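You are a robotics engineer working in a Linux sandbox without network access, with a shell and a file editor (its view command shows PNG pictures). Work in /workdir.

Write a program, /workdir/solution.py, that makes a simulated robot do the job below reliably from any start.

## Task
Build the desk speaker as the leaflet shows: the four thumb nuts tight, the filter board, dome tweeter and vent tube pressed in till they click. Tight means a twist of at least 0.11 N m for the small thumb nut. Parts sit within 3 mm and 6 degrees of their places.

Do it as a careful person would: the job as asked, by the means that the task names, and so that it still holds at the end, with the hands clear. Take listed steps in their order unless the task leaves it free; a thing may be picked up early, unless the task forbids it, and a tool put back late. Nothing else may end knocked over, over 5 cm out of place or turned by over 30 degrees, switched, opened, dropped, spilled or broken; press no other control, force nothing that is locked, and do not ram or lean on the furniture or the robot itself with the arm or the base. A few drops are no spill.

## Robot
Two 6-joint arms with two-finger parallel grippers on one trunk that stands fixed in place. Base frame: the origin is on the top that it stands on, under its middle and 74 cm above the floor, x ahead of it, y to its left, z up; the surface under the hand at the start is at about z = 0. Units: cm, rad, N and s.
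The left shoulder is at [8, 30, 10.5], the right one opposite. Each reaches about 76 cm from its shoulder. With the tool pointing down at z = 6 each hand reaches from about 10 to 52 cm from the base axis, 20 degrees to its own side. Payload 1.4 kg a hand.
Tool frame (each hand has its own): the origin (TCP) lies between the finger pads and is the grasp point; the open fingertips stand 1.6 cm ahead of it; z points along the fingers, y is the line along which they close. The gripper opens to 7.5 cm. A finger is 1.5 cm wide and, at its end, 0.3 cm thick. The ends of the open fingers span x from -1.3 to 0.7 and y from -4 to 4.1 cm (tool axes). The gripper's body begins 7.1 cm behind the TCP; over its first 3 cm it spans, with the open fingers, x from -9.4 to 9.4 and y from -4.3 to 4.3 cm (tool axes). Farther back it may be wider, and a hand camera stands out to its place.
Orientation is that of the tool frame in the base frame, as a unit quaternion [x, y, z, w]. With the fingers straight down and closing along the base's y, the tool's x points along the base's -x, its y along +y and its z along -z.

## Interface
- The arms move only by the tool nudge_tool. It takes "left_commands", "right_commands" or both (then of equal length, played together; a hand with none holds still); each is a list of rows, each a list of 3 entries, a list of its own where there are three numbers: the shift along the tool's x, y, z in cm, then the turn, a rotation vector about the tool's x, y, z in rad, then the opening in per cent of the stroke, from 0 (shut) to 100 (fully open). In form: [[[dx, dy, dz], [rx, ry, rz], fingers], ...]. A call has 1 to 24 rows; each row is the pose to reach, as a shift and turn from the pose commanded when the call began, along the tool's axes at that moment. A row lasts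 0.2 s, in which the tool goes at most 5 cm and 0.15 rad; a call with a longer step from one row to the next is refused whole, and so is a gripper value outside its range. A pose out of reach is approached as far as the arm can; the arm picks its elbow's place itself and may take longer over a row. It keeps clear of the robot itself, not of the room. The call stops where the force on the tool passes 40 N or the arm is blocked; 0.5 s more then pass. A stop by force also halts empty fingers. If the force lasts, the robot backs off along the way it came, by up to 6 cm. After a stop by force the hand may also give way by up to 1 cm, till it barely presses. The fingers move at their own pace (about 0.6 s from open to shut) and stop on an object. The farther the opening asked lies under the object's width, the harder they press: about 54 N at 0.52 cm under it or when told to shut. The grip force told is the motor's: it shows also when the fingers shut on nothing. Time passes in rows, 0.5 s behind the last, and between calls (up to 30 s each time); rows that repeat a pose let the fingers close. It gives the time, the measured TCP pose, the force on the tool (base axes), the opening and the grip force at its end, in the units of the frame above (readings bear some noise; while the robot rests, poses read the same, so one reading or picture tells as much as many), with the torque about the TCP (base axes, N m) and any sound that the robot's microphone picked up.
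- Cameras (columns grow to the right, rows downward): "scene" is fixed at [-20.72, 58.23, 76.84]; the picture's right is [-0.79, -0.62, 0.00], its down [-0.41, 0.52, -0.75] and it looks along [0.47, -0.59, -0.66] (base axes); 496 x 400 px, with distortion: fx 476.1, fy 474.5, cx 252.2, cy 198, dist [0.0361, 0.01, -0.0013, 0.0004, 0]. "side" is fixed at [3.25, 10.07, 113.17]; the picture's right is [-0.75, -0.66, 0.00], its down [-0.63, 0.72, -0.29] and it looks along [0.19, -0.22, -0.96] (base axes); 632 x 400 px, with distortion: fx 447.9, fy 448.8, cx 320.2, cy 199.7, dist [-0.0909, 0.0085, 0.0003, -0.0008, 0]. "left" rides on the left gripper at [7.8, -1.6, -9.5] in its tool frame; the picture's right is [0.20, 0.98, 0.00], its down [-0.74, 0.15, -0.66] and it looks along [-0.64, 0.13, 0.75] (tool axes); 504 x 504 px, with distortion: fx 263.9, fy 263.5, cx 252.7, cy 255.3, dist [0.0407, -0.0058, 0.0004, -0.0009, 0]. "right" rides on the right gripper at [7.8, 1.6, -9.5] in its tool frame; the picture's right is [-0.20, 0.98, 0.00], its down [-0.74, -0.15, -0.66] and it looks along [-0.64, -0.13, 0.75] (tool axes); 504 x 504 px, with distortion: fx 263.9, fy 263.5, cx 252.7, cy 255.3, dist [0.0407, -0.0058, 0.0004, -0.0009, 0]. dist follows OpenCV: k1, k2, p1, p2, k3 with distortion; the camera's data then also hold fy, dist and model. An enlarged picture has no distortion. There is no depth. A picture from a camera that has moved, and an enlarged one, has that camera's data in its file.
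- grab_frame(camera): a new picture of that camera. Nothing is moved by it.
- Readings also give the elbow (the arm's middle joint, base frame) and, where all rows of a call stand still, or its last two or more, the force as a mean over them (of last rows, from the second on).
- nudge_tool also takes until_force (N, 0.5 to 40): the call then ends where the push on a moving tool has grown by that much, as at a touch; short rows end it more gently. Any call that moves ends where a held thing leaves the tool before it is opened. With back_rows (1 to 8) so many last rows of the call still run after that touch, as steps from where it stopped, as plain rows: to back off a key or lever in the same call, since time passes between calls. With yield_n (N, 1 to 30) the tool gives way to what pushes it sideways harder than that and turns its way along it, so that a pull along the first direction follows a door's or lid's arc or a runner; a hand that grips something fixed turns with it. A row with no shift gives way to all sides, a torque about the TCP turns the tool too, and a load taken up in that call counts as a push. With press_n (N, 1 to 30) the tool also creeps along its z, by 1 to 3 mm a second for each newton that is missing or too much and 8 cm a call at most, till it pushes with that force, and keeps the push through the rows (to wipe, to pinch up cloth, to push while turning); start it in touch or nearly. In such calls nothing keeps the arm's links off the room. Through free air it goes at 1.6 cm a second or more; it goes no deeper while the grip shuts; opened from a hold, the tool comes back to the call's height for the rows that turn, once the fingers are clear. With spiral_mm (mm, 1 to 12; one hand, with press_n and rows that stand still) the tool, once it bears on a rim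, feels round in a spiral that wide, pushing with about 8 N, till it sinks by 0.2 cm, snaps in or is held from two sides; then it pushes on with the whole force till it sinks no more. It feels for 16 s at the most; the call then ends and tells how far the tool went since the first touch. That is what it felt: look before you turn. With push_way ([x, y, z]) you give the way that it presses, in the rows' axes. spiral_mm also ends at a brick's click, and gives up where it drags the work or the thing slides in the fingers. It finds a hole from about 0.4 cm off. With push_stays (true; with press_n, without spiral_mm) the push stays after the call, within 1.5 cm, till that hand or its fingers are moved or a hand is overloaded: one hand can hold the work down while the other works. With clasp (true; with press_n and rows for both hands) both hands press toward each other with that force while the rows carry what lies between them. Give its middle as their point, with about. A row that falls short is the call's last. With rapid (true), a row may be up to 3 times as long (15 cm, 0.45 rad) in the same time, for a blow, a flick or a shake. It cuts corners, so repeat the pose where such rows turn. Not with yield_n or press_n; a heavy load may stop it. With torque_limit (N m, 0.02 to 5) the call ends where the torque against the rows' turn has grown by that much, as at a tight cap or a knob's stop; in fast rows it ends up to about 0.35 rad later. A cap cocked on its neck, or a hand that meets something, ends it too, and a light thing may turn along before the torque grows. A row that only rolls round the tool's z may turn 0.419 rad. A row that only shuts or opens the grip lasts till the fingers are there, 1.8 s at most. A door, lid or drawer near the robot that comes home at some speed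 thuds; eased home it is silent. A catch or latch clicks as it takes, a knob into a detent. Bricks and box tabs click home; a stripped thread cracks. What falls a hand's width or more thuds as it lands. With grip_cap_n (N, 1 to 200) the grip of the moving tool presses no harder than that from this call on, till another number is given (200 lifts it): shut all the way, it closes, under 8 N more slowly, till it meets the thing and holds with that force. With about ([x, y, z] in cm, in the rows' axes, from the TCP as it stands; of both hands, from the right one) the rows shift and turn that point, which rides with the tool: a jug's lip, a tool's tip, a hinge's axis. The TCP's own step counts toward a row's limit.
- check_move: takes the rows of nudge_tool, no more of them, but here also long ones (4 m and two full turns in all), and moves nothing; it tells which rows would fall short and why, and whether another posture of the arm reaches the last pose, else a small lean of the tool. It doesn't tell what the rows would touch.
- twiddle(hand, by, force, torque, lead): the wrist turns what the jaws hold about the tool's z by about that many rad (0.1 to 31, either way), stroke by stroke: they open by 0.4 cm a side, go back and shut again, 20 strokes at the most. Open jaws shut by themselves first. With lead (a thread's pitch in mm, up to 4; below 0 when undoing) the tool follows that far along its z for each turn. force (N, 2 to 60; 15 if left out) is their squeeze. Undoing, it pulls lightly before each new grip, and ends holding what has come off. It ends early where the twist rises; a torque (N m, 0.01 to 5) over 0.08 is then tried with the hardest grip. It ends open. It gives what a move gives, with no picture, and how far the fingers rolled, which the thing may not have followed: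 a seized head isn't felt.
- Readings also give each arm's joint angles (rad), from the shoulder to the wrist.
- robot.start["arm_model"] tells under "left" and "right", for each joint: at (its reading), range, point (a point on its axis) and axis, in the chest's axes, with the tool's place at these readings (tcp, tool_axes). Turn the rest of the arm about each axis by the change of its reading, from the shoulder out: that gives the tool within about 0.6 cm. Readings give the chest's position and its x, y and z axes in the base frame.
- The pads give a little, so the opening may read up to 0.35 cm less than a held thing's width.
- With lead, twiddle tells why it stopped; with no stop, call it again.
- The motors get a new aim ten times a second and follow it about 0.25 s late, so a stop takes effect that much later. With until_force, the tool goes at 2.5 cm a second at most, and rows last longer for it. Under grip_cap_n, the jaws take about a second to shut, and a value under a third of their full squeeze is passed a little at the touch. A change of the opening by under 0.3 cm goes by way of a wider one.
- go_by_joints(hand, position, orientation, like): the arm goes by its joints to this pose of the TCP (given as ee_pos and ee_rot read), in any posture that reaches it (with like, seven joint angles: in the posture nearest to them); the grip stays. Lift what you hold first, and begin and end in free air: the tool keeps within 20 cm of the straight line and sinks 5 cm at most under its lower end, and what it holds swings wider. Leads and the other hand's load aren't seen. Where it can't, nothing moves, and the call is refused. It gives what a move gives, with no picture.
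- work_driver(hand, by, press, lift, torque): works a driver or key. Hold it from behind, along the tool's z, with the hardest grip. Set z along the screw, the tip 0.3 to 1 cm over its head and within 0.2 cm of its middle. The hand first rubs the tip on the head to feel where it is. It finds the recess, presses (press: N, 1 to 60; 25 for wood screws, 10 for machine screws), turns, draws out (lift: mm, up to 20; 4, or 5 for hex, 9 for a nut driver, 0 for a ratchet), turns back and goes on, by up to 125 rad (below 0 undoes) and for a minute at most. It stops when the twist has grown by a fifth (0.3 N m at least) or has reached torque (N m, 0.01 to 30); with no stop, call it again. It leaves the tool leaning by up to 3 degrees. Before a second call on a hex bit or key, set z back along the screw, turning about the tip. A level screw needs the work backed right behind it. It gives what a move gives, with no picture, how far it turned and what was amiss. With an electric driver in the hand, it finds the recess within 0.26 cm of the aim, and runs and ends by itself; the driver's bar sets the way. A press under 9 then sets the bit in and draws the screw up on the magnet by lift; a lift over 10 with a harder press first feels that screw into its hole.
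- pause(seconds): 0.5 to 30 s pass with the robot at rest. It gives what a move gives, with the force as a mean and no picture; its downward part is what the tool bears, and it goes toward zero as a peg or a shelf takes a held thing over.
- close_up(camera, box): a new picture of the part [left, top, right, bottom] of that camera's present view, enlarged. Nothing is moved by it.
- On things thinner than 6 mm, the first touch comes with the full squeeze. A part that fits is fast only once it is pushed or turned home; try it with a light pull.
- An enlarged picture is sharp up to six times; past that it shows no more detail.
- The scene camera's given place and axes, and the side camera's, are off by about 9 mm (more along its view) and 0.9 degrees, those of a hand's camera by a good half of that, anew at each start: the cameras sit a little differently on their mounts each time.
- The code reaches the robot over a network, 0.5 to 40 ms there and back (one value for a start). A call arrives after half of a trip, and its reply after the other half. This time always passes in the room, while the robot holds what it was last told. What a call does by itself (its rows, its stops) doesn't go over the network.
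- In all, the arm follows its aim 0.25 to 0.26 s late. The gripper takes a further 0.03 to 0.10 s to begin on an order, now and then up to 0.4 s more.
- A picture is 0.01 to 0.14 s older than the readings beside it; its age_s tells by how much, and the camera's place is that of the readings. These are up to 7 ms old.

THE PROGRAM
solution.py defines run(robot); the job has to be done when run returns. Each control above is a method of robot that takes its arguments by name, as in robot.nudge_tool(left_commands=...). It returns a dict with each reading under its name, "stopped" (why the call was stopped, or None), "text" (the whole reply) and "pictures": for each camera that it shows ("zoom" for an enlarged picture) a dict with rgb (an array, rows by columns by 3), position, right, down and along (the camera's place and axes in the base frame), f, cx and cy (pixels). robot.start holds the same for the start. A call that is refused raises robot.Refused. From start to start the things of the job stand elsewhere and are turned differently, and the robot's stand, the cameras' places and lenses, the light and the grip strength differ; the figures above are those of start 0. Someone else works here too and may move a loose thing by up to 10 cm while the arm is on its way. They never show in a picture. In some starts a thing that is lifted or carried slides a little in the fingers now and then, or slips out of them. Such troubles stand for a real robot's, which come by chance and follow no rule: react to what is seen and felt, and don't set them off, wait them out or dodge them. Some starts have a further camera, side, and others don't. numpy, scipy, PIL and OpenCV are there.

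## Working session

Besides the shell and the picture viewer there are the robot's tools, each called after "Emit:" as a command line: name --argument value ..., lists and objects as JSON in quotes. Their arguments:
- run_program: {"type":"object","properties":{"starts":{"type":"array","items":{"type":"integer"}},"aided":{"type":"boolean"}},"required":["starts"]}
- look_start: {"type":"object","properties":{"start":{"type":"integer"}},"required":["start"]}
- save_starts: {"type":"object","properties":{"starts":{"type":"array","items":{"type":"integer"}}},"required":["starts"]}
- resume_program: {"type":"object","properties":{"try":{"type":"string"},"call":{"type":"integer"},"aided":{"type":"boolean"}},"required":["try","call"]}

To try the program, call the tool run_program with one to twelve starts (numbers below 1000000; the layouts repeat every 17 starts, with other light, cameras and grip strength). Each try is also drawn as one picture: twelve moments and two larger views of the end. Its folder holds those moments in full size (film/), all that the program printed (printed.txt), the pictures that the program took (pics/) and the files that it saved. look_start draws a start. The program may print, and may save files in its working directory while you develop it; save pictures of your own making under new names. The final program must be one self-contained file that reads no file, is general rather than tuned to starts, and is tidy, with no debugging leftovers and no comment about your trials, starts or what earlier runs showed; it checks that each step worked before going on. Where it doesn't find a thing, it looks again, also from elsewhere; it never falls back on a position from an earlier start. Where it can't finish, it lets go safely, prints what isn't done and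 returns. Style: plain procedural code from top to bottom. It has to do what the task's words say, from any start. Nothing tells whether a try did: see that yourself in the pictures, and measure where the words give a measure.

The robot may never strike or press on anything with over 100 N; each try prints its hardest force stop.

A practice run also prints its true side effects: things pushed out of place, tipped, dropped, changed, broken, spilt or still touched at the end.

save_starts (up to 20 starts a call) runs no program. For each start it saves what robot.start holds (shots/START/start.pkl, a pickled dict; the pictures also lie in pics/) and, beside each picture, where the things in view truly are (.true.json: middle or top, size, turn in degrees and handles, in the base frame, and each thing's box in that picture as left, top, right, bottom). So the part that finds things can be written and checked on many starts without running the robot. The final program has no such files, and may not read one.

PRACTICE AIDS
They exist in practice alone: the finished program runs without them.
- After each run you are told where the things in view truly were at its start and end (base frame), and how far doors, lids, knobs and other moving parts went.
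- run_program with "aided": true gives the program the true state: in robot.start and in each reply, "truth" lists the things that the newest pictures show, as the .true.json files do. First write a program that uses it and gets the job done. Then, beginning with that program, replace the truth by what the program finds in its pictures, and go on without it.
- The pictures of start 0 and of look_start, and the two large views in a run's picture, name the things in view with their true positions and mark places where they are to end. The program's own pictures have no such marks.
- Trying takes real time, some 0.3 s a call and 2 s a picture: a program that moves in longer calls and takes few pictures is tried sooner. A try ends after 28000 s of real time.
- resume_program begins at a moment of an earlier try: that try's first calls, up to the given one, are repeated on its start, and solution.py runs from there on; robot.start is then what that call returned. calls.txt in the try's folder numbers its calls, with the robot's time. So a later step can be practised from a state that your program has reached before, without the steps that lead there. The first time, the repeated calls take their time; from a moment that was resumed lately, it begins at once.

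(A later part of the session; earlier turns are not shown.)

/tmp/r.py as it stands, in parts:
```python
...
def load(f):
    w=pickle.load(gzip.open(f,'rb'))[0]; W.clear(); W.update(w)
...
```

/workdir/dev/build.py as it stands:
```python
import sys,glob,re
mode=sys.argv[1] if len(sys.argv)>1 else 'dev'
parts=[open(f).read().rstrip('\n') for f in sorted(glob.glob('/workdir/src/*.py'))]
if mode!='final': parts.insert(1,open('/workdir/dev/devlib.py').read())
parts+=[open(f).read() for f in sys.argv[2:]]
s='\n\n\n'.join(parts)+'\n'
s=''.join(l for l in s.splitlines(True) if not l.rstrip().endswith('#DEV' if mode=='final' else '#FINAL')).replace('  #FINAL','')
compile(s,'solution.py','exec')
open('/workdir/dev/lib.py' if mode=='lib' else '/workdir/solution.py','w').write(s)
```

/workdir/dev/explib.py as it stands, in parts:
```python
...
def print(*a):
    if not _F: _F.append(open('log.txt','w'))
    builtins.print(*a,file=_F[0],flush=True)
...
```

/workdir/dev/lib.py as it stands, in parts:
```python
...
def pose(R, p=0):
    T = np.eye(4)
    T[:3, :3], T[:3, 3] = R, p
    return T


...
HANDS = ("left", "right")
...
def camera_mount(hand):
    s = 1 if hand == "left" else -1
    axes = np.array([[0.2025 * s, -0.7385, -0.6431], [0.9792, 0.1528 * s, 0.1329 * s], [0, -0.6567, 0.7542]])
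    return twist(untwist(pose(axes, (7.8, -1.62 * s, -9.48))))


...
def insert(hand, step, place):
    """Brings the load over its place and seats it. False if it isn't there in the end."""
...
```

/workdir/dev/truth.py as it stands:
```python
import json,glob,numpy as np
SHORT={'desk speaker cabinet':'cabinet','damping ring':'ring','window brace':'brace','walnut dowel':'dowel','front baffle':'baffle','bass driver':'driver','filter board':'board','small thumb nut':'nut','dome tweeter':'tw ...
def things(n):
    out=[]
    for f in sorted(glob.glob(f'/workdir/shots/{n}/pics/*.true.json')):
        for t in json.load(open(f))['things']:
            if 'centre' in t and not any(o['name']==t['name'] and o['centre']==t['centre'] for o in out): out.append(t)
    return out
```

```bash
cd /workdir; cat /tmp/pic.py; cat /tmp/tr.py; python3 /tmp/pic.py 3 014_start61:39 014_start61:40 014_start61:41 014_start61:42 014_start61:43 014_start61:44; grep -n "^\[\(9[5-9]\|10[0-9]\|11[0-9]\)\]" runs/014_start61/log.txt | cut -c1-260 | head -80
```

```text
# pic.py out cols run:pic ... : montage of the program's pictures by DEV pic number
import sys,glob,cv2,numpy as np
ims=[]
for a in sys.argv[2:]:
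    r,n=a.split(':'); fs=sorted(f for f in glob.glob(f'/workdir/runs/{r}/pics/*.png') if not f.split('/')[-1].startswith('000_'))
    im=cv2.imread(fs[int(n)-1]); s=500/max(im.shape[:2]); im=cv2.resize(im,None,fx=s,fy=s,interpolation=cv2.INTER_AREA); c=np.zeros((500,500,3),np.uint8); c[:im.shape[0],:im.shape[1]]=im
    cv2.putText(c,a[4:],(3,18),0,.6,(0,255,255),2); ims.append(c)
k=int(sys.argv[1]); ims+=[ims[0]*0]*(-len(ims)%k)
cv2.imwrite('/tmp/a.png',np.vstack([np.hstack(ims[i:i+k]) for i in range(0,len(ims),k)]))
# tr.py run kind n0 n1 : true state of things of a kind at calls
import sys,pickle; sys.path.insert(0,'/workdir/dev')
from truth import SHORT
C=pickle.load(open(f'/workdir/runs/{sys.argv[1]}/calls.pkl','rb'))
for n in range(int(sys.argv[3]),int(sys.argv[4])+1):
    name,a,r=C[n-1]; T=r.get('truth'); T=T if isinstance(T,list) or T is None else T['things']
    if r['pictures']: print(n,name,a.get('camera'),[(t['centre'],t['foot_top_z'][0],t['yaw'],t['tilt']) for t in T or [] if SHORT.get(t['name']) in sys.argv[2].split(',') and 'centre' in t])
417:[95] nudge_tool left t=196.8 rows 9  at [38.87 15.22 10.82] lag [0.08 0.05 0.22] F [-1.9, 2.1, -2.0] gap 2.68 53.8 
418:[96] nudge_tool left t=199.9 rows 13  at [38.89 15.28  5.01] lag [ 0.   0.  -0.1] F [0.2, -0.1, -1.2] gap 2.68 54.0 
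419:[97] fit left pic36 cabinet loose share 0.83 col 0.94 blur 5.3 d [ 0.03 -0.18  0.11] [-0.3 -0.  -0.2]
420:[97] fit left pic36 board held share 0.18 col 0.72 blur 1.5 d [-0.01  0.04  0.03] [0.2 0.1 0. ]
421:[97] fit left pic36 board held share 0.22 col 0.73 blur 13.0 d [-0.01  0.09  0.08] [0.6 0.1 0. ]
422:[98] nudge_tool left t=203.2 rows 9  at [38.9  15.14  4.57] lag [0.03 0.06 0.03] F [-0.8, 0.8, -0.7] gap 2.68 53.7 
423:[98] settle [0.02 0.05 0.03] [ 0.08 -0.07  0.2 ]
424:[99] nudge_tool left t=204.8 rows 5  at [38.98 15.18  3.9 ] lag [-0.03  0.01 -0.39] F [-0.7, 0.0, 1.1] gap 2.68 53.9 
425:[99] ENTER board 0 [ 0.05 -0.01 -0.4 ] [-0.02 -0.09 -0.12]
426:[100] nudge_tool left t=206.4 rows 4 {'until_force': 14} at [38.9  15.12  3.81] lag [ 0.02  0.02 -2.22] F [2.1, -1.7, 0.1] gap 2.68 53.9 stopped in row 4 (left hand): the force on the tool changed by heard: snap
427:[100] PUSH board 14 [-0.03 -0.07 -0.12] [-0.01 -0.24 -0.32]
428:[101] nudge_tool left t=207.4 rows 2  at [38.97 15.2   3.8 ] lag [-0.04 -0.02 -0.31] F [-0.8, 0.2, 0.6] gap 3.49 0.0 
429:[102] nudge_tool left t=209.3 rows 7  at [39.02 15.17 10.51] lag [-0.03 -0.01  0.23] F [-1.3, 0.6, -1.7] gap 3.49 0.1 
430:[103] fit left pic37 board fitted share 0.41 col 0.85 blur 5.9 d [-0.03 -0.02 -0.09] [ 0.3  0.2 -0.1]
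431:[103] PLACED board True [-0.   -0.01 -0.05] TRUE in cabinet [ 6.2  -0.01  2.5 ] foot [1.2, 3.8] yaw 0 tilt 0 cabinet [34.2, 14.1, 3.6] 1.0
432:[103] CHECKPOINT step 1 call 103 cpu 47 wall 337
433:[104] fit scene pic38 cabinet loose share 0.73 col 0.99 blur 0.4 d [-0.    0.04 -0.01] [ 0.  0. -0.]
434:[104] fit scene pic38 baffle loose share 0.72 col 1.00 blur 0.2 d [ 0.01  0.01 -0.  ] [ 0. -0. -0.]
435:[104] fit scene pic38 holder loose share 0.68 col 0.98 blur 0.2 d [0.01 0.   0.  ] [ 0. -0.  0.]
436:[104] leaflet 1.6763954 (array([53., 22.]), np.float64(-3.0000000000000004))
437:[105] fit side pic39 cabinet loose share 0.68 col 0.96 blur 0.2 d [-0.    0.02 -0.  ] [-0.  0. -0.]
438:[105] fit side pic39 baffle loose share 0.66 col 0.99 blur 0.2 d [-0. -0.  0.] [-0. -0. -0.]
439:[105] fit side pic39 driver loose share 0.77 col 0.82 blur 0.2 d [-0.01 -0.01  0.01] [0. 0. 0.]
440:[105] bolts 87.5 0.06326595971166962 0.052210414300416834 3.848028814564635
441:[105] leaflet 1.7916279 (array([53., 22.]), np.float64(-3.0000000000000004))
442:[105] PLAN ring ('left', 0, 16, 21, True, 1.17)
443:[105] travel left [ 0.69  1.08  0.45  1.26  1.55 -0.1 ] 41
444:[106] nudge_tool left t=214.7 rows 11  at [46.71 -3.05  5.99] lag [-0.48  0.03 -0.75] F [-2.1, 3.6, -1.0] gap 6.6 0.0 
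445:[107] fit left pic40 ring loose share 0.00 col 0.00 blur 15.0 d [0. 0. 0.] [0. 0. 0.]
446:[107] fit left pic40 ring loose share 0.00 col 0.00 blur 32.9 d [0. 0. 0.] [0. 0. 0.]
447:[107] lost ring [46.64 -3.46 -0.01]
448:[108] fit left pic41 holder loose share 0.07 col 0.93 blur 35.9 d [-0.15  0.15 -0.03] [0.  0.1 0.2]
449:[108] fit left pic41 holder loose share 0.22 col 0.90 blur 1065.1 d [ 5.42  3.18 -0.06] [-0.  -0.  -3.8]
450:[108] fit left pic41 nut loose share 0.00 col 0.00 blur 3.6 d [0. 0. 0.] [0. 0. 0.]
451:[108] lost nut [ 52.88 -11.87  -0.01]
452:[108] fit left pic41 dowel loose share 0.00 col 0.00 blur 5.8 d [0. 0. 0.] [0. 0. 0.]
453:[108] lost dowel [48.7   2.05 -0.01]
454:[108] try left ring [53.4 -8.4] score -1.04 share 0.11 part 1.00 px 2920 match 0.99
455:[108] try left ring [ 52.34 -53.4 ] score -1.72 share 0.00 part 0.67 px 516 match 0.32
456:[108] try left ring [53.34 -8.29] score -1.08 share 0.11 part 1.00 px 2934 match 0.98
457:[108] try left ring [62.4  -0.03] score -2.05 share 0.07 part 0.97 px 2475 match 0.85
458:[108] try left nut [ 61.65 -21.91] score -1.74 share 0.37 part 1.00 px 152 match 1.00
459:[108] try left dowel [55.   -0.97] score -1.47 share 0.53 part 1.00 px 387 match 0.99
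460:[108] FOUND dowel [54.59 -0.79  0.  ] yaw 0 err [ 4.49 -2.89  0.  ] tilt 0
461:[108] try left dowel [55.2   8.31] score -1.19 share 0.20 part 1.00 px 826 match 0.97
462:[108] try left dowel [43.14 -6.83] score -1.97 share 0.21 part 1.00 px 687 match 1.00
463:[108] try left dowel [52.83  7.71] score -1.03 share 0.16 part 1.00 px 912 match 0.98
464:[108] try left dowel [50.54  7.03] score -1.16 share 0.16 part 1.00 px 1035 match 0.99
465:[108] leaflet 1.785 (array([53., 22.]), np.float64(-3.0000000000000004))
466:[108] travel left [ 0.9  -0.03  1.47  1.24  1.58 -0.  ] 49
467:[109] nudge_tool left t=221.2 rows 12  at [24.8   6.75 22.57] lag [-0.24 -0.1  -0.6 ] F [1.5, -0.8, 3.0] gap 6.6 0.0 
468:[109] scan left 2230.818182746681
469:[110] fit left pic42 cabinet loose share 0.11 col 0.75 blur 2.0 d [ 0.05 -0.16  0.01] [-0.1 -0.  -0. ]
470:[110] fit left pic42 cabinet loose share 0.10 col 0.71 blur 74.9 d [-6.45 -4.11  0.  ] [ 0.  -0.   2.4]
471:[110] fit left pic42 holder loose share 0.00 col 0.00 blur 1.3 d [0. 0. 0.] [0. 0. 0.]
472:[110] fit left pic42 brace loose share 0.05 col 0.72 blur 1.4 d [-0.08  0.09  0.02] [0.1 0.1 0.1]
473:[110] fit left pic42 nut loose share 0.00 col 0.00 blur 1.8 d [0. 0. 0.] [0. 0. 0.]
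474:[110] lost nut [22.97 -8.06  0.02]
475:[110] fit left pic42 nut loose share 0.00 col 0.00 blur 1.3 d [0. 0. 0.] [0. 0. 0.]
476:[110] lost nut [ 35.71 -14.87   0.01]
477:[110] fit left pic42 dowel loose share 0.00 col 0.00 blur 2.0 d [0. 0. 0.] [0. 0. 0.]
478:[110] try left ring [ 34.34 -27.4 ] score -1.46 share 0.18 part 0.99 px 641 match 0.99
479:[110] try left ring [ 43.03 -27.4 ] score -1.42 share 0.20 part 0.85 px 412 match 1.00
480:[110] try left ring [ 18.4 -29.4] score -1.23 share 0.18 part 1.00 px 1193 match 0.99
481:[110] try left ring [67.4  -4.06] score -1.63 share 0.21 part 1.00 px 449 match 1.00
482:[110] try left ring [40.97  0.66] score -0.95 share 0.44 part 0.47 px 604 match 0.94
483:[110] try left ring [ 49.4 -26.4] score -1.55 share 0.17 part 1.00 px 412 match 0.99
484:[110] try left nut [31.65 -9.6 ] score -0.86 share 0.79 part 0.99 px 154 match 0.77
485:[110] FOUND nut [31.6 -9.5 -0. ] yaw 0 err [ 7.2 -1.6 -0. ] tilt 0
486:[110] try left nut [20.77 -4.35] score -0.92 share 0.73 part 0.99 px 361 match 0.84
487:[110] FOUND nut [20.67 -4.17 -0.  ] yaw -0 err [-3.73  3.73 -0.  ] tilt 0
488:[110] try left nut [46.12 -6.46] score -0.91 share 0.83 part 1.00 px 98 match 0.72
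489:[110] try left dowel [43.09  5.23] score -0.61 share 0.83 part 0.30 px 35 match 0.93
490:[110] try left dowel [22.2  2.6] score -2.04 share 0.00 part 1.00 px 247 match 0.00
491:[110] try left dowel [23.43  0.29] score -1.69 share 0.28 part 1.00 px 211 match 0.80
492:[110] leaflet 1.815814 (array([53., 22.]), np.float64(-3.0000000000000004))
493:[110] travel left [ 1.02  0.06  1.46  1.26  1.62 -0.79] 14
494:[111] nudge_tool left t=226.8 rows 10  at [25.96  5.   20.4 ] lag [-0.06 -0.11 -0.34] F [-0.6, 0.5, -0.8] gap 6.6 0.0 
495:[111] scan left 2714.9111160466887
496:[112] fit left pic43 cabinet loose share 0.87 col 1.00 blur 3.0 d [ 0.15 -0.31  0.09] [-0.3 -0.2 -0.3]
```

View /tmp/a.png

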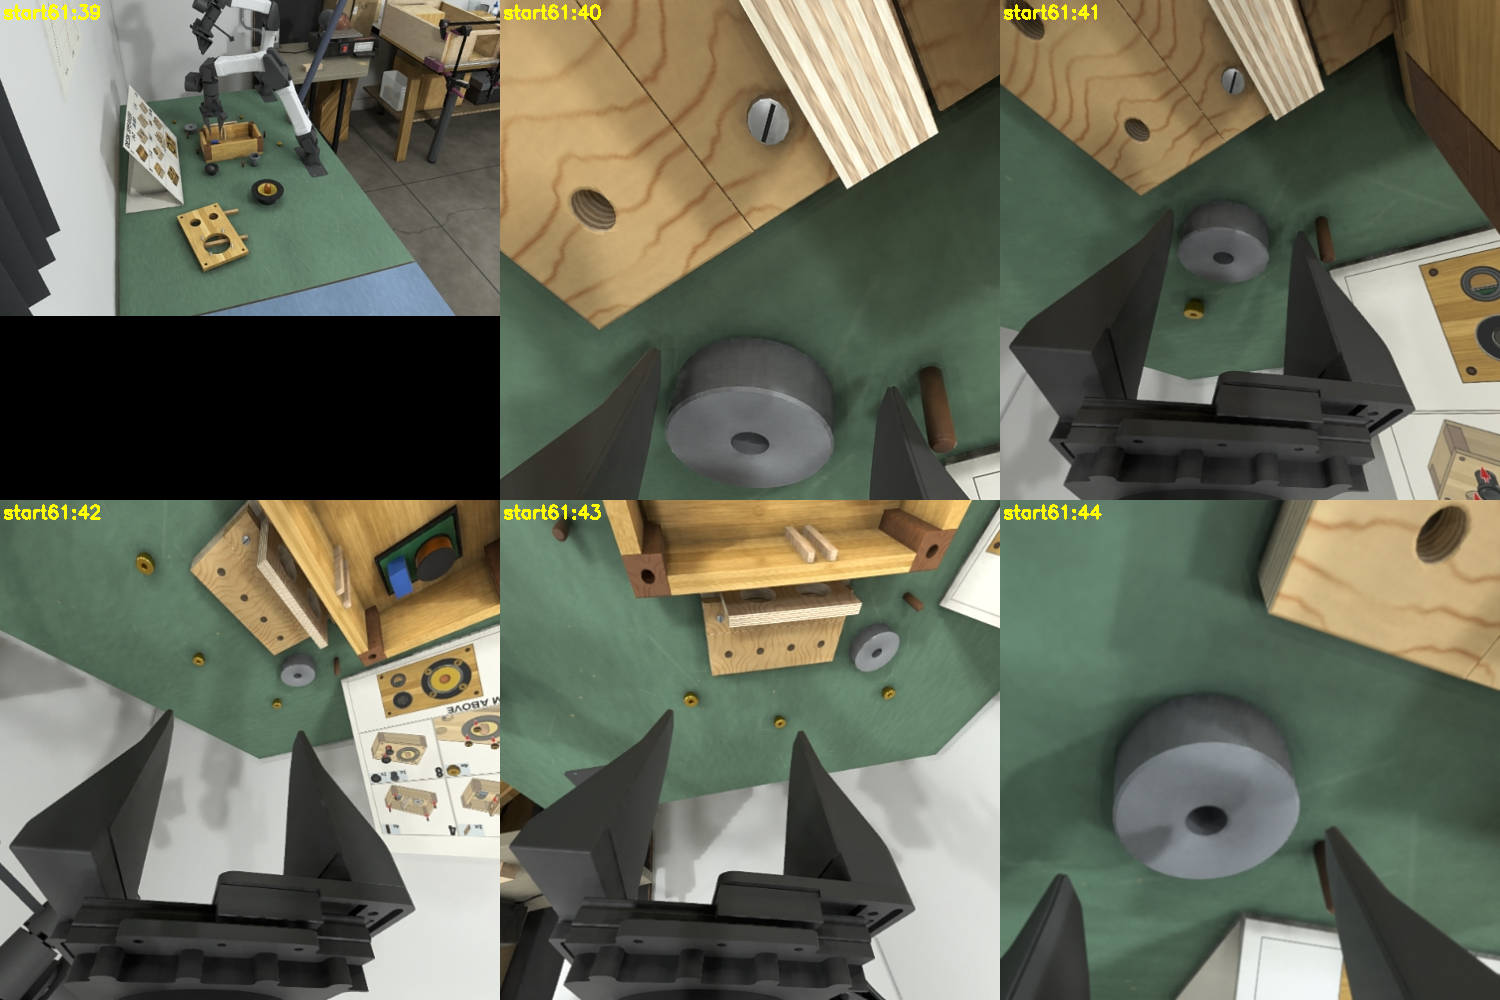

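```bash
cd /workdir; python3 - <<'P'
import pickle,numpy as np
np.set_printoptions(precision=2,suppress=True,linewidth=200)
C=pickle.load(open('runs/014_start61/calls.pkl','rb'))
for n in range(102,114):
    name,a,r=C[n-1]
    print(n,name,{k:v for k,v in a.items() if not k.endswith('commands')},r.get('time'),r.get('left_ee_pos'),r.get('left_joint angles'))
    for c,p in r['pictures'].items(): print('    ',c,{k:(np.round(v,2) if k in('position','along','right') else v) for k,v in p.items() if k in('position','along','right','age_s')})
    if n in (106,107,109): print(r['text'][:900])
P
```

```text
102 nudge_tool {} 209.3 [40.45, 14.41, 10.69] [0.531, 0.428, 0.0, 1.374, 1.272, 1.58, -1.049]
103 close_up {'camera': 'left', 'box': [161.96356260504157, 110.53700971308211, 322.69168823350196, 271.26513534154253]} None None None
     zoom {'position': array([38.32, 22.43, 19.86]), 'right': array([0.98, 0.2 , 0.06]), 'along': array([ 0.17, -0.66, -0.73]), 'age_s': 0.023}
104 grab_frame {'camera': 'scene'} None None None
     scene {'position': array([-30.17, -50.74,  72.81]), 'right': array([ 0.69, -0.73,  0.  ]), 'along': array([ 0.6 ,  0.57, -0.56]), 'age_s': 0.046}
105 grab_frame {'camera': 'side'} None None None
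     side {'position': array([ 60.39, 139.4 ,  89.2 ]), 'right': array([-0.97,  0.26,  0.  ]), 'along': array([-0.21, -0.78, -0.59]), 'age_s': 0.027}
106 nudge_tool {} 214.7 [47.8, -4.15, 6.54] [0.688, 1.105, 0.0, 0.375, 1.293, 1.557, -0.101]
time: 214.7
left_ee_pos: [47.8, -4.15, 6.54]
left_ee_rot: [0.38, 0.907, -0.06, 0.173]
left_ft_force: [-2.1, 3.6, -1.0]
left_moment: [-0.01, -0.04, -0.02]
left_finger_gap: 6.6
left_grasp_force: 0.0
left_joint angles: [0.688, 1.105, 0.0, 0.375, 1.293, 1.557, -0.101]
left_elbow: [25.7, 13.93, 22.3]
right_ee_pos: [36.86, -30.29, 26.72]
right_ee_rot: [-0.014, 0.949, -0.01, 0.315]
right_ft_force: [-0.2, 0.6, 0.0]
right_moment: [0.0, 0.0, -0.01]
right_finger_gap: 5.59
right_grasp_force: 0.0
right_joint angles: [0.002, -0.159, 0.0, 1.475, 1.185, 1.581, -0.031]
right_elbow: [3.82, -29.75, 36.79]
left joints allow a turn about the tool's z of: [1.92, -2.094]
chest position: [0.01, 0.02, 10.51]
chest axes: [[1.0, 0.0, 0.0], [0.0, 1.0, 0.0], [0.0, 0.0, 1.0]]
107 close_up {'camera': 'left', 'box': [83.26241538338422, 13.659223880289574, 363.53599144850045, 293.9327999454058]} None None None
     zoom {'position': array([39.05,  2.19, 12.62]), 'right': array([ 0.56,  0.82, -0.05]), 'along': array([ 0.72, -0.52, -0.47]), 'age_s': 0.018}
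1.82 times; it has an f, cx and cy of its own
108 grab_frame {'camera': 'left'} None None None
     left {'position': array([38.9 ,  2.31, 12.09]), 'right': array([ 0.56,  0.83, -0.05]), 'along': array([ 0.7 , -0.51, -0.5 ]), 'age_s': 0.021}
109 nudge_tool {} 221.2 [25.93, 5.55, 23.21] [0.892, -0.04, 0.0, 1.457, 1.239, 1.58, -0.009]
time: 221.2
left_ee_pos: [25.93, 5.55, 23.21]
left_ee_rot: [0.423, 0.874, -0.099, 0.218]
left_ft_force: [1.5, -0.8, 3.0]
left_moment: [0.02, 0.03, -0.02]
left_finger_gap: 6.6
left_grasp_force: 0.0
left_joint angles: [0.892, -0.04, 0.0, 1.457, 1.239, 1.58, -0.009]
left_elbow: [6.5, 29.25, 36.84]
right_ee_pos: [36.86, -30.29, 26.72]
right_ee_rot: [-0.014, 0.949, -0.01, 0.315]
right_ft_force: [0.3, 0.2, 0.4]
right_moment: [0.03, -0.02, -0.01]
right_finger_gap: 5.59
right_grasp_force: 0.0
right_joint angles: [0.002, -0.159, 0.0, 1.475, 1.185, 1.581, -0.031]
right_elbow: [3.82, -29.75, 36.79]
left joints allow a turn about the tool's z of: [2.094, -2.094]
chest position: [0.01, 0.02, 10.51]
chest axes: [[1.0, 0.0, 0.0], [0.0, 1.0, 0.0], [0.0, 0.0, 1.0]]
110 grab_frame {'camera': 'left'} None None None
     left {'position': array([17.59, 13.3 , 28.  ]), 'right': array([ 0.65,  0.75, -0.08]), 'along': array([ 0.68, -0.63, -0.37]), 'age_s': 0.04}
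111 nudge_tool {} 226.8 [26.93, 3.79, 20.96] [1.014, 0.052, 0.0, 1.461, 1.255, 1.618, -0.789]
112 grab_frame {'camera': 'left'} None None None
     left {'position': array([25.16, 14.07, 27.53]), 'right': array([0.97, 0.02, 0.24]), 'along': array([ 0.14, -0.84, -0.52]), 'age_s': 0.042}
113 nudge_tool {} 233.8 [30.01, 50.14, 26.33] [-0.696, -0.154, 0.0, 1.489, 1.161, 1.571, -0.01]
```

```bash
cd /workdir; python3 dev/build.py lib; cat > /tmp/c1.py <<'P'
import sys,pickle,glob; sys.path.insert(0,'/workdir/dev')
from lib import *
np.set_printoptions(precision=2,suppress=True,linewidth=200)
for d in sorted(glob.glob('/workdir/runs/014_start*')):
    C=pickle.load(open(d+'/calls.pkl','rb')); last=None; errs=[]
    for n,(name,a,r) in enumerate(C,1):
        if 'left_ee_pos' in r: last=r; lasta=a
        for c,p in r['pictures'].items():
            cam=a.get('camera')
            if cam in HANDS and last:
                T=pose(Rotation.from_quat(last[cam+'_ee_rot']).as_matrix(),last[cam+'_ee_pos'])@camera_mount(cam)
                e=np.array(p['position'])-T[:3,3]
                errs.append(np.linalg.norm(e))
                if np.linalg.norm(e)>0.15: print(d[-2:],n,name,cam,e,np.delete(last[cam+'_joint angles'],2),len(lasta.get(cam+'_commands',[])), last['stopped'])
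    print(d[-2:],'median',np.median(errs),'90%',np.percentile(errs,90),len(errs))
P
python3 /tmp/c1.py
```

```text
51 94 close_up right [-0.13 -0.1  -0.05] [ 0.81 -0.45  2.21  1.13  1.76  0.72] 18 None
51 174 close_up right [-0.08 -0.14 -0.01] [ 0.68 -0.51  2.21  1.42  1.58  0.09] 13 None
51 199 close_up right [-0.05 -0.18 -0.01] [ 1.02  0.1   1.7   1.03  1.53 -0.08] 16 None
51 median 0.08627260585037928 90% 0.11810814162322793 89
52 188 close_up right [ 0.05  0.14 -0.01] [ 0.47  0.34  1.62  0.92  1.52 -0.03] 4 None
52 190 grab_frame right [ 0.03  0.15 -0.01] [1.19 0.56 1.08 1.23 1.55 0.09] 13 None
52 211 close_up right [0.05 0.15 0.02] [1.18 0.58 1.16 1.14 1.53 0.09] 5 stopped in row 4 (right hand): the force on the tool changed by as much as was asked; the commanded pose now lies on the row's line, as far along as the tool got
52 243 close_up right [ 0.06  0.14 -0.  ] [1.19 0.56 1.18 1.12 1.56 0.1 ] 6 stopped in row 6 (right hand): the force on the tool changed by as much as was asked; the commanded pose now lies on the row's line, as far along as the tool got
52 245 close_up right [0.08 0.13 0.03] [1.19 0.57 1.16 1.13 1.56 0.1 ] 6 stopped in row 6 (right hand): the force on the tool changed by as much as was asked; the commanded pose now lies on the row's line, as far along as the tool got
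52 314 close_up left [ 0.14 -0.07 -0.04] [ 0.64 -0.3   2.15  1.06  1.83  0.68] 23 None
52 469 close_up right [ 0.02  0.15 -0.  ] [0.32 0.84 1.16 0.46 1.58 0.06] 10 None
52 589 close_up right [0.06 0.13 0.05] [1.01 0.61 1.03 0.95 1.61 0.16] 12 None
52 median 0.0648244269399154 90% 0.13800275390448638 181
55 5 grab_frame right [ 0.07 -0.13 -0.  ] [0.01 0.45 1.29 1.43 1.57 0.01] 0 None
55 32 grab_frame right [ 0.07 -0.18 -0.02] [1.07 0.06 1.46 1.29 1.56 0.85] 10 None
55 66 close_up right [ 0.07 -0.14  0.  ] [0.29 0.8  0.97 1.06 1.59 0.12] 14 None
55 241 close_up right [ 0.07 -0.14  0.03] [ 1.11  0.59  1.09  0.98  1.51 -0.07] 9 None
55 median 0.04486610798497274 90% 0.12086455566499006 200
57 5 grab_frame right [0.16 0.06 0.  ] [0.01 0.45 1.28 1.43 1.57 0.01] 0 None
57 32 grab_frame right [0.15 0.04 0.04] [ 0.73  0.04  1.5   1.31  1.61 -0.78] 8 None
57 100 close_up right [ 0.14  0.05 -0.  ] [ 1.07 -0.1   2.19  0.65  1.54 -0.09] 12 None
57 159 close_up right [0.15 0.04 0.02] [ 0.84  0.1   1.76  1.31  1.57 -0.07] 3 None
57 165 close_up right [ 0.17  0.   -0.02] [ 0.24  0.72  1.18  1.12  1.57 -0.03] 10 None
57 171 grab_frame right [0.14 0.04 0.  ] [ 1.28 -0.08  1.9   1.2   1.57  0.12] 15 None
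57 172 close_up right [ 0.15  0.04 -0.01] [ 1.28 -0.08  1.9   1.2   1.57  0.12] 15 None
57 182 close_up right [ 0.14  0.07 -0.02] [ 1.28 -0.09  1.93  1.17  1.57  0.11] 3 None
57 196 grab_frame right [0.15 0.02 0.02] [0.98 0.61 1.02 1.22 1.6  0.06] 12 None
57 207 close_up right [ 0.16 -0.01 -0.01] [0.98 0.6  1.16 1.09 1.6  0.07] 5 stopped in row 4 (right hand): the force on the tool changed by as much as was asked; the commanded pose now lies on the row's line, as far along as the tool got
57 301 close_up right [0.15 0.08 0.04] [0.63 0.64 1.4  1.12 1.57 0.09] 10 None
57 310 close_up right [0.17 0.07 0.03] [0.94 0.15 1.67 1.33 1.58 0.03] 9 None
57 317 close_up right [0.16 0.03 0.01] [0.94 0.15 1.62 1.37 1.57 0.03] 2 None
57 322 close_up right [ 0.16  0.02 -0.02] [0.93 0.15 1.64 1.36 1.57 0.03] 9 None
57 324 close_up right [0.16 0.05 0.  ] [0.94 0.16 1.71 1.29 1.57 0.03] 10 None
57 339 close_up right [0.15 0.03 0.  ] [0.9  0.15 1.63 1.37 1.57 0.28] 3 None
57 364 close_up right [0.14 0.04 0.04] [1.18 0.13 1.64 1.38 1.57 0.02] 3 None
57 368 close_up right [0.15 0.03 0.03] [1.19 0.13 1.73 1.28 1.57 0.02] 10 None
57 387 close_up right [ 0.17  0.01 -0.03] [0.11 0.93 0.76 1.31 1.59 0.09] 15 None
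57 398 close_up right [0.16 0.05 0.02] [0.98 0.27 1.5  1.24 1.58 0.08] 9 None
57 406 close_up right [ 0.14  0.05 -0.01] [0.98 0.27 1.46 1.27 1.58 0.08] 2 None
57 413 close_up right [0.15 0.   0.01] [0.97 0.41 1.38 1.36 1.57 0.07] 10 None
57 432 close_up right [0.15 0.02 0.01] [-0.23  0.63  1.31  1.09  1.59  0.01] 14 None
57 441 grab_frame right [0.14 0.06 0.01] [1.18 0.26 1.46 1.28 1.58 0.02] 20 None
57 442 close_up right [ 0.12  0.1  -0.07] [1.18 0.26 1.46 1.28 1.58 0.02] 20 None
57 452 grab_frame right [ 0.14  0.09 -0.01] [1.18 0.39 1.3  1.45 1.57 0.01] 4 None
57 453 close_up right [ 0.17  0.12 -0.04] [1.18 0.39 1.3  1.45 1.57 0.01] 4 None
57 457 close_up right [0.13 0.07 0.03] [1.18 0.39 1.41 1.35 1.57 0.01] 10 None
57 472 close_up right [0.16 0.01 0.03] [1.15 0.39 1.29 1.46 1.57 0.24] 3 None
57 483 close_up right [ 0.15 -0.02 -0.01] [ 0.27  0.88  0.67  1.33  1.58 -0.01] 4 None
57 497 close_up right [0.15 0.03 0.  ] [1.02 0.44 1.17 1.26 1.61 0.11] 4 None
57 median 0.1366278745490317 90% 0.1595438914217234 141
58 16 close_up right [0.15 0.05 0.01] [0.   0.15 1.59 1.34 1.57 0.  ] 2 None
58 18 close_up right [0.15 0.05 0.01] [0.   0.15 1.59 1.34 1.57 0.  ] 2 None
58 126 close_up right [ 0.16  0.06 -0.02] [0.12 0.28 1.76 1.12 1.58 0.2 ] 11 None
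58 136 close_up right [0.15 0.06 0.02] [ 0.97  0.29  1.46  1.4   1.57 -0.39] 9 None
58 141 close_up right [0.14 0.07 0.01] [ 0.97  0.29  1.46  1.4   1.57 -0.39] 9 None
58 151 close_up right [0.14 0.08 0.04] [ 0.48 -0.2   2.27  1.09  1.58  0.01] 10 None
58 159 grab_frame right [ 0.14  0.05 -0.06] [ 1.29 -0.08  1.9   1.31  1.57 -0.05] 12 None
58 206 close_up right [0.16 0.01 0.  ] [0.28 0.59 1.4  1.17 1.58 0.09] 10 None
58 212 close_up right [0.11 0.11 0.02] [0.29 0.58 1.29 1.29 1.58 0.09] 5 None
58 236 close_up right [ 0.06  0.13 -0.09] [ 0.79  0.56  1.09  1.36  1.56 -0.03] 18 None
58 median 0.11995061329055265 90% 0.1506701079751829 98
59 5 grab_frame right [-0.11 -0.05 -0.12] [0.01 0.45 1.29 1.43 1.57 0.01] 0 None
59 16 close_up right [-0.1  -0.06 -0.1 ] [0.01 0.16 1.59 1.35 1.57 0.  ] 2 None
59 18 close_up right [-0.11 -0.06 -0.1 ] [0.01 0.16 1.59 1.35 1.57 0.  ] 2 None
59 29 grab_frame right [-0.05 -0.16 -0.13] [ 1.2  -0.04  1.47  1.3   1.57  0.  ] 19 None
59 31 grab_frame right [ 0.02 -0.19 -0.12] [ 1.01  0.05  1.47  1.3   1.59 -0.76] 7 None
59 33 grab_frame right [-0.12 -0.07 -0.12] [1.08 0.05 1.46 1.29 1.53 0.81] 15 None
59 40 close_up right [-0.06 -0.02 -0.18] [0.23 0.85 0.83 1.3  1.64 0.66] 9 None
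59 46 close_up right [-0.12 -0.03 -0.14] [0.25 0.88 0.77 1.36 1.66 0.67] 5 None
59 48 close_up right [-0.03 -0.18 -0.14] [ 1.22  0.29  1.71  1.    1.51 -0.31] 22 None
59 81 grab_frame right [ 0.05 -0.17 -0.12] [ 1.32  0.03  1.47  1.3   1.6  -0.76] 22 None
59 83 grab_frame right [-0.1  -0.13 -0.12] [1.21 0.11 1.24 1.25 1.58 0.03] 10 None
59 100 grab_frame right [-0.07 -0.1  -0.16] [ 0.6  -0.05  1.48  1.28  1.57  0.02] 10 None
59 102 grab_frame right [-0.14 -0.02 -0.13] [1.09 0.32 1.22 1.31 1.55 1.22] 9 None
59 105 grab_frame right [ 0.1  -0.11 -0.1 ] [ 1.36 -0.02  1.73  1.31  1.59 -1.72] 15 None
59 median 0.04177416691186877 90% 0.09212513564500019 153
60 median 0.0598851691650885 90% 0.10956531458843324 150
61 5 grab_frame right [0.05 0.14 0.02] [0.01 0.45 1.28 1.43 1.57 0.01] 0 None
61 33 grab_frame right [0.06 0.16 0.  ] [ 1.02  0.07  1.46  1.28  1.61 -0.83] 15 None
61 44 grab_frame right [0.03 0.15 0.  ] [ 1.31  0.06  1.46  1.28  1.61 -0.82] 19 None
61 61 close_up right [ 0.05  0.17 -0.02] [ 0.31  0.63  1.24  1.22  1.58 -0.76] 12 None
61 77 close_up right [0.02 0.16 0.  ] [ 1.3   0.17  1.86  1.04  1.57 -1.87] 23 None
61 108 grab_frame left [-0.13  0.11 -0.46] [ 0.69  1.1   0.38  1.29  1.56 -0.1 ] 11 None
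61 123 grab_frame right [ 0.04  0.16 -0.02] [1.1  0.9  0.54 1.37 1.66 0.26] 12 None
61 124 close_up right [ 0.05  0.16 -0.01] [1.1  0.9  0.54 1.37 1.66 0.26] 12 None
61 133 close_up right [0.04 0.17 0.02] [1.11 0.83 0.94 1.06 1.66 0.26] 6 stopped in row 3 (right hand): the force on the tool changed by as much as was asked; the commanded pose now lies on the row's line, as far along as the tool got
61 248 grab_frame right [0.06 0.14 0.02] [ 0.43  0.04  1.46  1.29  1.62 -0.83] 7 None
61 275 grab_frame right [0.05 0.15 0.01] [ 1.21 -0.04  1.46  1.26  1.59 -0.03] 12 None
61 306 grab_frame right [0.02 0.15 0.04] [ 1.21  0.13  1.23  1.24  1.59 -0.03] 12 None
61 308 grab_frame right [0.03 0.15 0.01] [ 1.32  0.06  1.45  1.29  1.63 -0.82] 10 None
61 335 grab_frame right [0.05 0.15 0.01] [ 1.21 -0.04  1.45  1.27  1.6  -0.03] 12 None
61 339 grab_frame right [0.06 0.15 0.02] [ 1.32  0.07  1.44  1.29  1.63 -0.81] 10 None
61 371 grab_frame right [0.08 0.14 0.02] [ 0.73  0.05  1.46  1.29  1.63 -0.83] 7 None
61 396 grab_frame right [0.08 0.2  0.02] [ 1.21  0.46  0.92  1.16  1.6  -0.03] 6 None
61 398 grab_frame right [ 0.06  0.14 -0.03] [ 1.33  0.06  1.45  1.28  1.63 -0.82] 10 None
61 403 grab_frame right [-0.    0.17  0.01] [ 1.36 -0.01  1.72  1.31  1.61 -1.78] 14 None
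61 405 grab_frame right [0.07 0.17 0.02] [ 0.73  0.04  1.46  1.29  1.63 -0.82] 15 None
61 585 close_up right [0.01 0.15 0.02] [0.38 0.53 1.5  0.51 1.65 0.06] 11 None
61 606 close_up right [0.07 0.15 0.04] [1.08 0.77 0.71 1.05 1.59 0.01] 2 None
61 median 0.060627565628551094 90% 0.14952969852682352 222
62 30 grab_frame right [-0.15 -0.02 -0.02] [ 1.04  0.03  1.48  1.28  1.61 -0.75] 7 None
62 32 grab_frame right [-0.16 -0.03 -0.  ] [1.09 0.06 1.45 1.28 1.55 0.81] 15 None
62 65 grab_frame right [-0.15 -0.01 -0.01] [ 1.04  0.06  1.45  1.29  1.62 -0.75] 7 None
62 301 grab_frame right [-0.16  0.01 -0.01] [ 1.35 -0.01  1.74  1.29  1.59 -1.74] 18 None
62 median 0.05627476996311394 90% 0.11504008716261069 189
63 28 grab_frame right [-0.09  0.11  0.02] [ 1.2  -0.04  1.48  1.3   1.57  0.  ] 19 None
63 66 close_up right [-0.03  0.11 -0.1 ] [ 1.1   0.84  0.67  1.36  1.47 -0.25] 14 None
63 76 close_up right [-0.09  0.13  0.02] [ 1.11  0.75  1.06  1.03  1.46 -0.24] 9 None
63 211 close_up right [-0.1   0.1  -0.04] [1.   0.13 1.89 0.24 1.64 0.12] 9 None
63 median 0.05931166743660506 90% 0.10995158846302243 143
66 28 grab_frame right [-0.14  0.07  0.01] [ 1.2  -0.04  1.49  1.28  1.57  0.  ] 18 None
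66 median 0.050854846940033296 90% 0.07620524877469417 142
67 median 0.04152277307227717 90% 0.10202074855539539 139
```

```bash
cd /workdir; cat > /tmp/c2.py <<'P'
import sys,pickle,glob; sys.path.insert(0,'/workdir/dev')
from lib import *
np.set_printoptions(precision=2,suppress=True,linewidth=200)
C=pickle.load(open('/workdir/runs/014_start61/calls.pkl','rb'))
for n in (103,107,108,110,112):
    name,a,r=C[n-1]; T=r['truth']; T=T if isinstance(T,list) else T['things']
    p=list(r['pictures'].values())[0]
    R=np.array([p['right'],p['down'],p['along']]).T
    print(n,p['position'],p['along'],p['f'],p['cx'],p['cy'])
    for t in T:
        if 'centre' in t:
            s=R.T@(np.array(t['centre'])-p['position']); uv=s[:2]/s[2]*p['f']+[p['cx'],p['cy']]
            print('   ',t['name'],t['centre'],'given->',uv,{k:v for k,v in t.items() if 'box' in k or 'pic' in k})
P
python3 /tmp/c2.py; ls runs/014_start61/pics | sed -n 75,100p
```

```text
103 [38.32 22.43 19.86] [ 0.17 -0.66 -0.73] 831.4 283.9 452.5
    desk speaker cabinet [34.2, 14.1, 3.6] given-> [-45.12 176.37] {}
    damping ring [48.1, -3.4, 1.1] given-> [372.5 628. ] {}
    window brace [35.0, 4.5, 3.6] given-> [  8.13 506.09] {}
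    walnut dowel [18.5, 9.4, 1.5] given-> [-747.01  219.04] {}
    walnut dowel [50.1, 2.1, 1.5] given-> [471.4  549.39] {}
    walnut dowel [32.4, 27.1, 1.5] given-> [ -249.88 -1037.28] {}
    walnut dowel [47.9, 14.2, 1.5] given-> [556.87 225.21] {}
    front baffle [50.7, 59.4, 2.5] given-> [-1285.47  3639.17] {}
    bass driver [28.9, 46.8, 3.5] given-> [1043.17 4645.93] {}
    filter board [40.4, 14.2, 2.5] given-> [258.78 195.61] {}
    small thumb nut [37.1, -14.8, 0.7] given-> [ 77.11 748.3 ] {}
    small thumb nut [54.3, -11.9, 0.7] given-> [449.1  733.96] {}
    small thumb nut [24.4, -7.9, 0.7] given-> [-258.69  645.94] {}
    small thumb nut [14.5, 17.1, 0.7] given-> [-1304.62  -279.89] {}
    dome tweeter [44.6, 27.7, 1.4] given-> [ 745.7  -735.39] {}
    bass vent tube [27.9, 26.9, 2.3] given-> [ -789.8  -1244.46] {}
107 [39.05  2.19 12.62] [ 0.72 -0.52 -0.47] 481.0 303.3 431.2
    desk speaker cabinet [34.2, 14.1, 3.6] given-> [-371.78 1565.71] {}
    damping ring [48.1, -3.4, 1.1] given-> [337.74 264.61] {}
    window brace [35.0, 4.5, 3.6] given-> [   543.04 -31174.64] {}
    walnut dowel [18.5, 9.4, 1.5] given-> [ 487.93 1158.92] {}
    walnut dowel [50.1, 2.1, 1.5] given-> [547.81 241.51] {}
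    walnut dowel [32.4, 27.1, 1.5] given-> [-370.66 1139.81] {}
    walnut dowel [47.9, 14.2, 1.5] given-> [1689.63 -366.02] {}
    front baffle [50.7, 59.4, 2.5] given-> [-1282.46   933.78] {}
    bass driver [28.9, 46.8, 3.5] given-> [-279.98  846.43] {}
    filter board [40.4, 14.2, 2.5] given-> [-10982.57  11649.4 ] {}
    small thumb nut [37.1, -14.8, 0.7] given-> [-234.22  156.66] {}
    small thumb nut [54.3, -11.9, 0.7] given-> [253.9  411.85] {}
    small thumb nut [24.4, -7.9, 0.7] given-> [-22105.06 -19565.2 ] {}
    small thumb nut [14.5, 17.1, 0.7] given-> [ 325.88 1020.59] {}
    dome tweeter [44.6, 27.7, 1.4] given-> [-2724.77  2075.56] {}
    bass vent tube [27.9, 26.9, 2.3] given-> [-139.58 1017.73] {}
108 [38.9   2.31 12.09] [ 0.7  -0.51 -0.5 ] 263.9 252.7 255.3
    desk speaker cabinet [34.2, 14.1, 3.6] given-> [-138.83  897.05] {}
    damping ring [48.1, -3.4, 1.1] given-> [270.   182.27] {}
    window brace [35.0, 4.5, 3.6] given-> [  269.05 -6548.35] {}
    walnut dowel [18.5, 9.4, 1.5] given-> [358.78 667.46] {}
    walnut dowel [50.1, 2.1, 1.5] given-> [384.48 170.85] {}
    walnut dowel [32.4, 27.1, 1.5] given-> [-132.64  657.74] {}
    walnut dowel [47.9, 14.2, 1.5] given-> [ 980.66 -131.78] {}
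    front baffle [50.7, 59.4, 2.5] given-> [-649.44  541.63] {}
    bass driver [28.9, 46.8, 3.5] given-> [-76.14 492.36] {}
    filter board [40.4, 14.2, 2.5] given-> [-14500.82  14288.15] {}
    small thumb nut [37.1, -14.8, 0.7] given-> [-41.97 125.42] {}
    small thumb nut [54.3, -11.9, 0.7] given-> [224.34 259.07] {}
    small thumb nut [24.4, -7.9, 0.7] given-> [-6316.21 -5342.27] {}
    small thumb nut [14.5, 17.1, 0.7] given-> [265.8  590.48] {}
    dome tweeter [44.6, 27.7, 1.4] given-> [-1587.11  1226.03] {}
    bass vent tube [27.9, 26.9, 2.3] given-> [  1.38 587.8 ] {}
110 [17.59 13.3  28.  ] [ 0.68 -0.63 -0.37] 263.9 252.7 255.3
    desk speaker cabinet [34.2, 14.1, 3.6] given-> [432.8   23.75] {}
    damping ring [48.1, -3.4, 1.1] given-> [314.32 179.24] {}
    window brace [35.0, 4.5, 3.6] given-> [320.59 102.19] {}
    walnut dowel [18.5, 9.4, 1.5] given-> [ 249.45 -230.48] {}
    walnut dowel [50.1, 2.1, 1.5] given-> [354.55 174.92] {}
    walnut dowel [32.4, 27.1, 1.5] given-> [ 783.77 -275.95] {}
    walnut dowel [47.9, 14.2, 1.5] given-> [453.7  124.13] {}
    front baffle [50.7, 59.4, 2.5] given-> [ 5973.87 -1827.31] {}
    bass driver [28.9, 46.8, 3.5] given-> [-1754.95  1715.34] {}
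    filter board [40.4, 14.2, 2.5] given-> [444.82  77.99] {}
    small thumb nut [37.1, -14.8, 0.7] given-> [213.47 166.94] {}
    small thumb nut [54.3, -11.9, 0.7] given-> [290.63 210.46] {}
    small thumb nut [24.4, -7.9, 0.7] given-> [165.89  74.94] {}
    small thumb nut [14.5, 17.1, 0.7] given-> [  400.91 -1045.42] {}
    dome tweeter [44.6, 27.7, 1.4] given-> [678.35  -0.76] {}
    bass vent tube [27.9, 26.9, 2.3] given-> [ 896.7  -519.07] {}
112 [25.16 14.07 27.53] [ 0.14 -0.84 -0.52] 263.9 252.7 255.3
    desk speaker cabinet [34.2, 14.1, 3.6] given-> [ 312.34 -158.89] {}
    damping ring [48.1, -3.4, 1.1] given-> [383.77 115.58] {}
    window brace [35.0, 4.5, 3.6] given-> [297.56  57.06] {}
    walnut dowel [18.5, 9.4, 1.5] given-> [ 49.   -26.08] {}
    walnut dowel [50.1, 2.1, 1.5] given-> [426.54  62.7 ] {}
    walnut dowel [32.4, 27.1, 1.5] given-> [  330.32 -1980.29] {}
    walnut dowel [47.9, 14.2, 1.5] given-> [ 505.77 -156.2 ] {}
    front baffle [50.7, 59.4, 2.5] given-> [ 15.   861.49] {}
    bass driver [28.9, 46.8, 3.5] given-> [281.37 941.13] {}
    filter board [40.4, 14.2, 2.5] given-> [ 408.3  -159.36] {}
    small thumb nut [37.1, -14.8, 0.7] given-> [284.23 196.84] {}
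    small thumb nut [54.3, -11.9, 0.7] given-> [395.02 164.55] {}
    small thumb nut [24.4, -7.9, 0.7] given-> [191.83 172.86] {}
    small thumb nut [14.5, 17.1, 0.7] given-> [-194.25 -323.31] {}
    dome tweeter [44.6, 27.7, 1.4] given-> [  964.47 -1544.18] {}
    bass vent tube [27.9, 26.9, 2.3] given-> [  -62.37 -2560.17] {}
116_left.json
116_left.png
117_zoom.json
117_zoom.png
121_zoom.json
121_zoom.png
127_zoom.json
127_zoom.png
128_scene.json
128_scene.png
129_side.json
129_side.png
131_zoom.json
131_zoom.png
132_left.json
132_left.png
135_left.json
135_left.png
137_left.json
137_left.png
141_zoom.json
141_zoom.png
148_zoom.json
148_zoom.png
150_right.json
150_right.png
```

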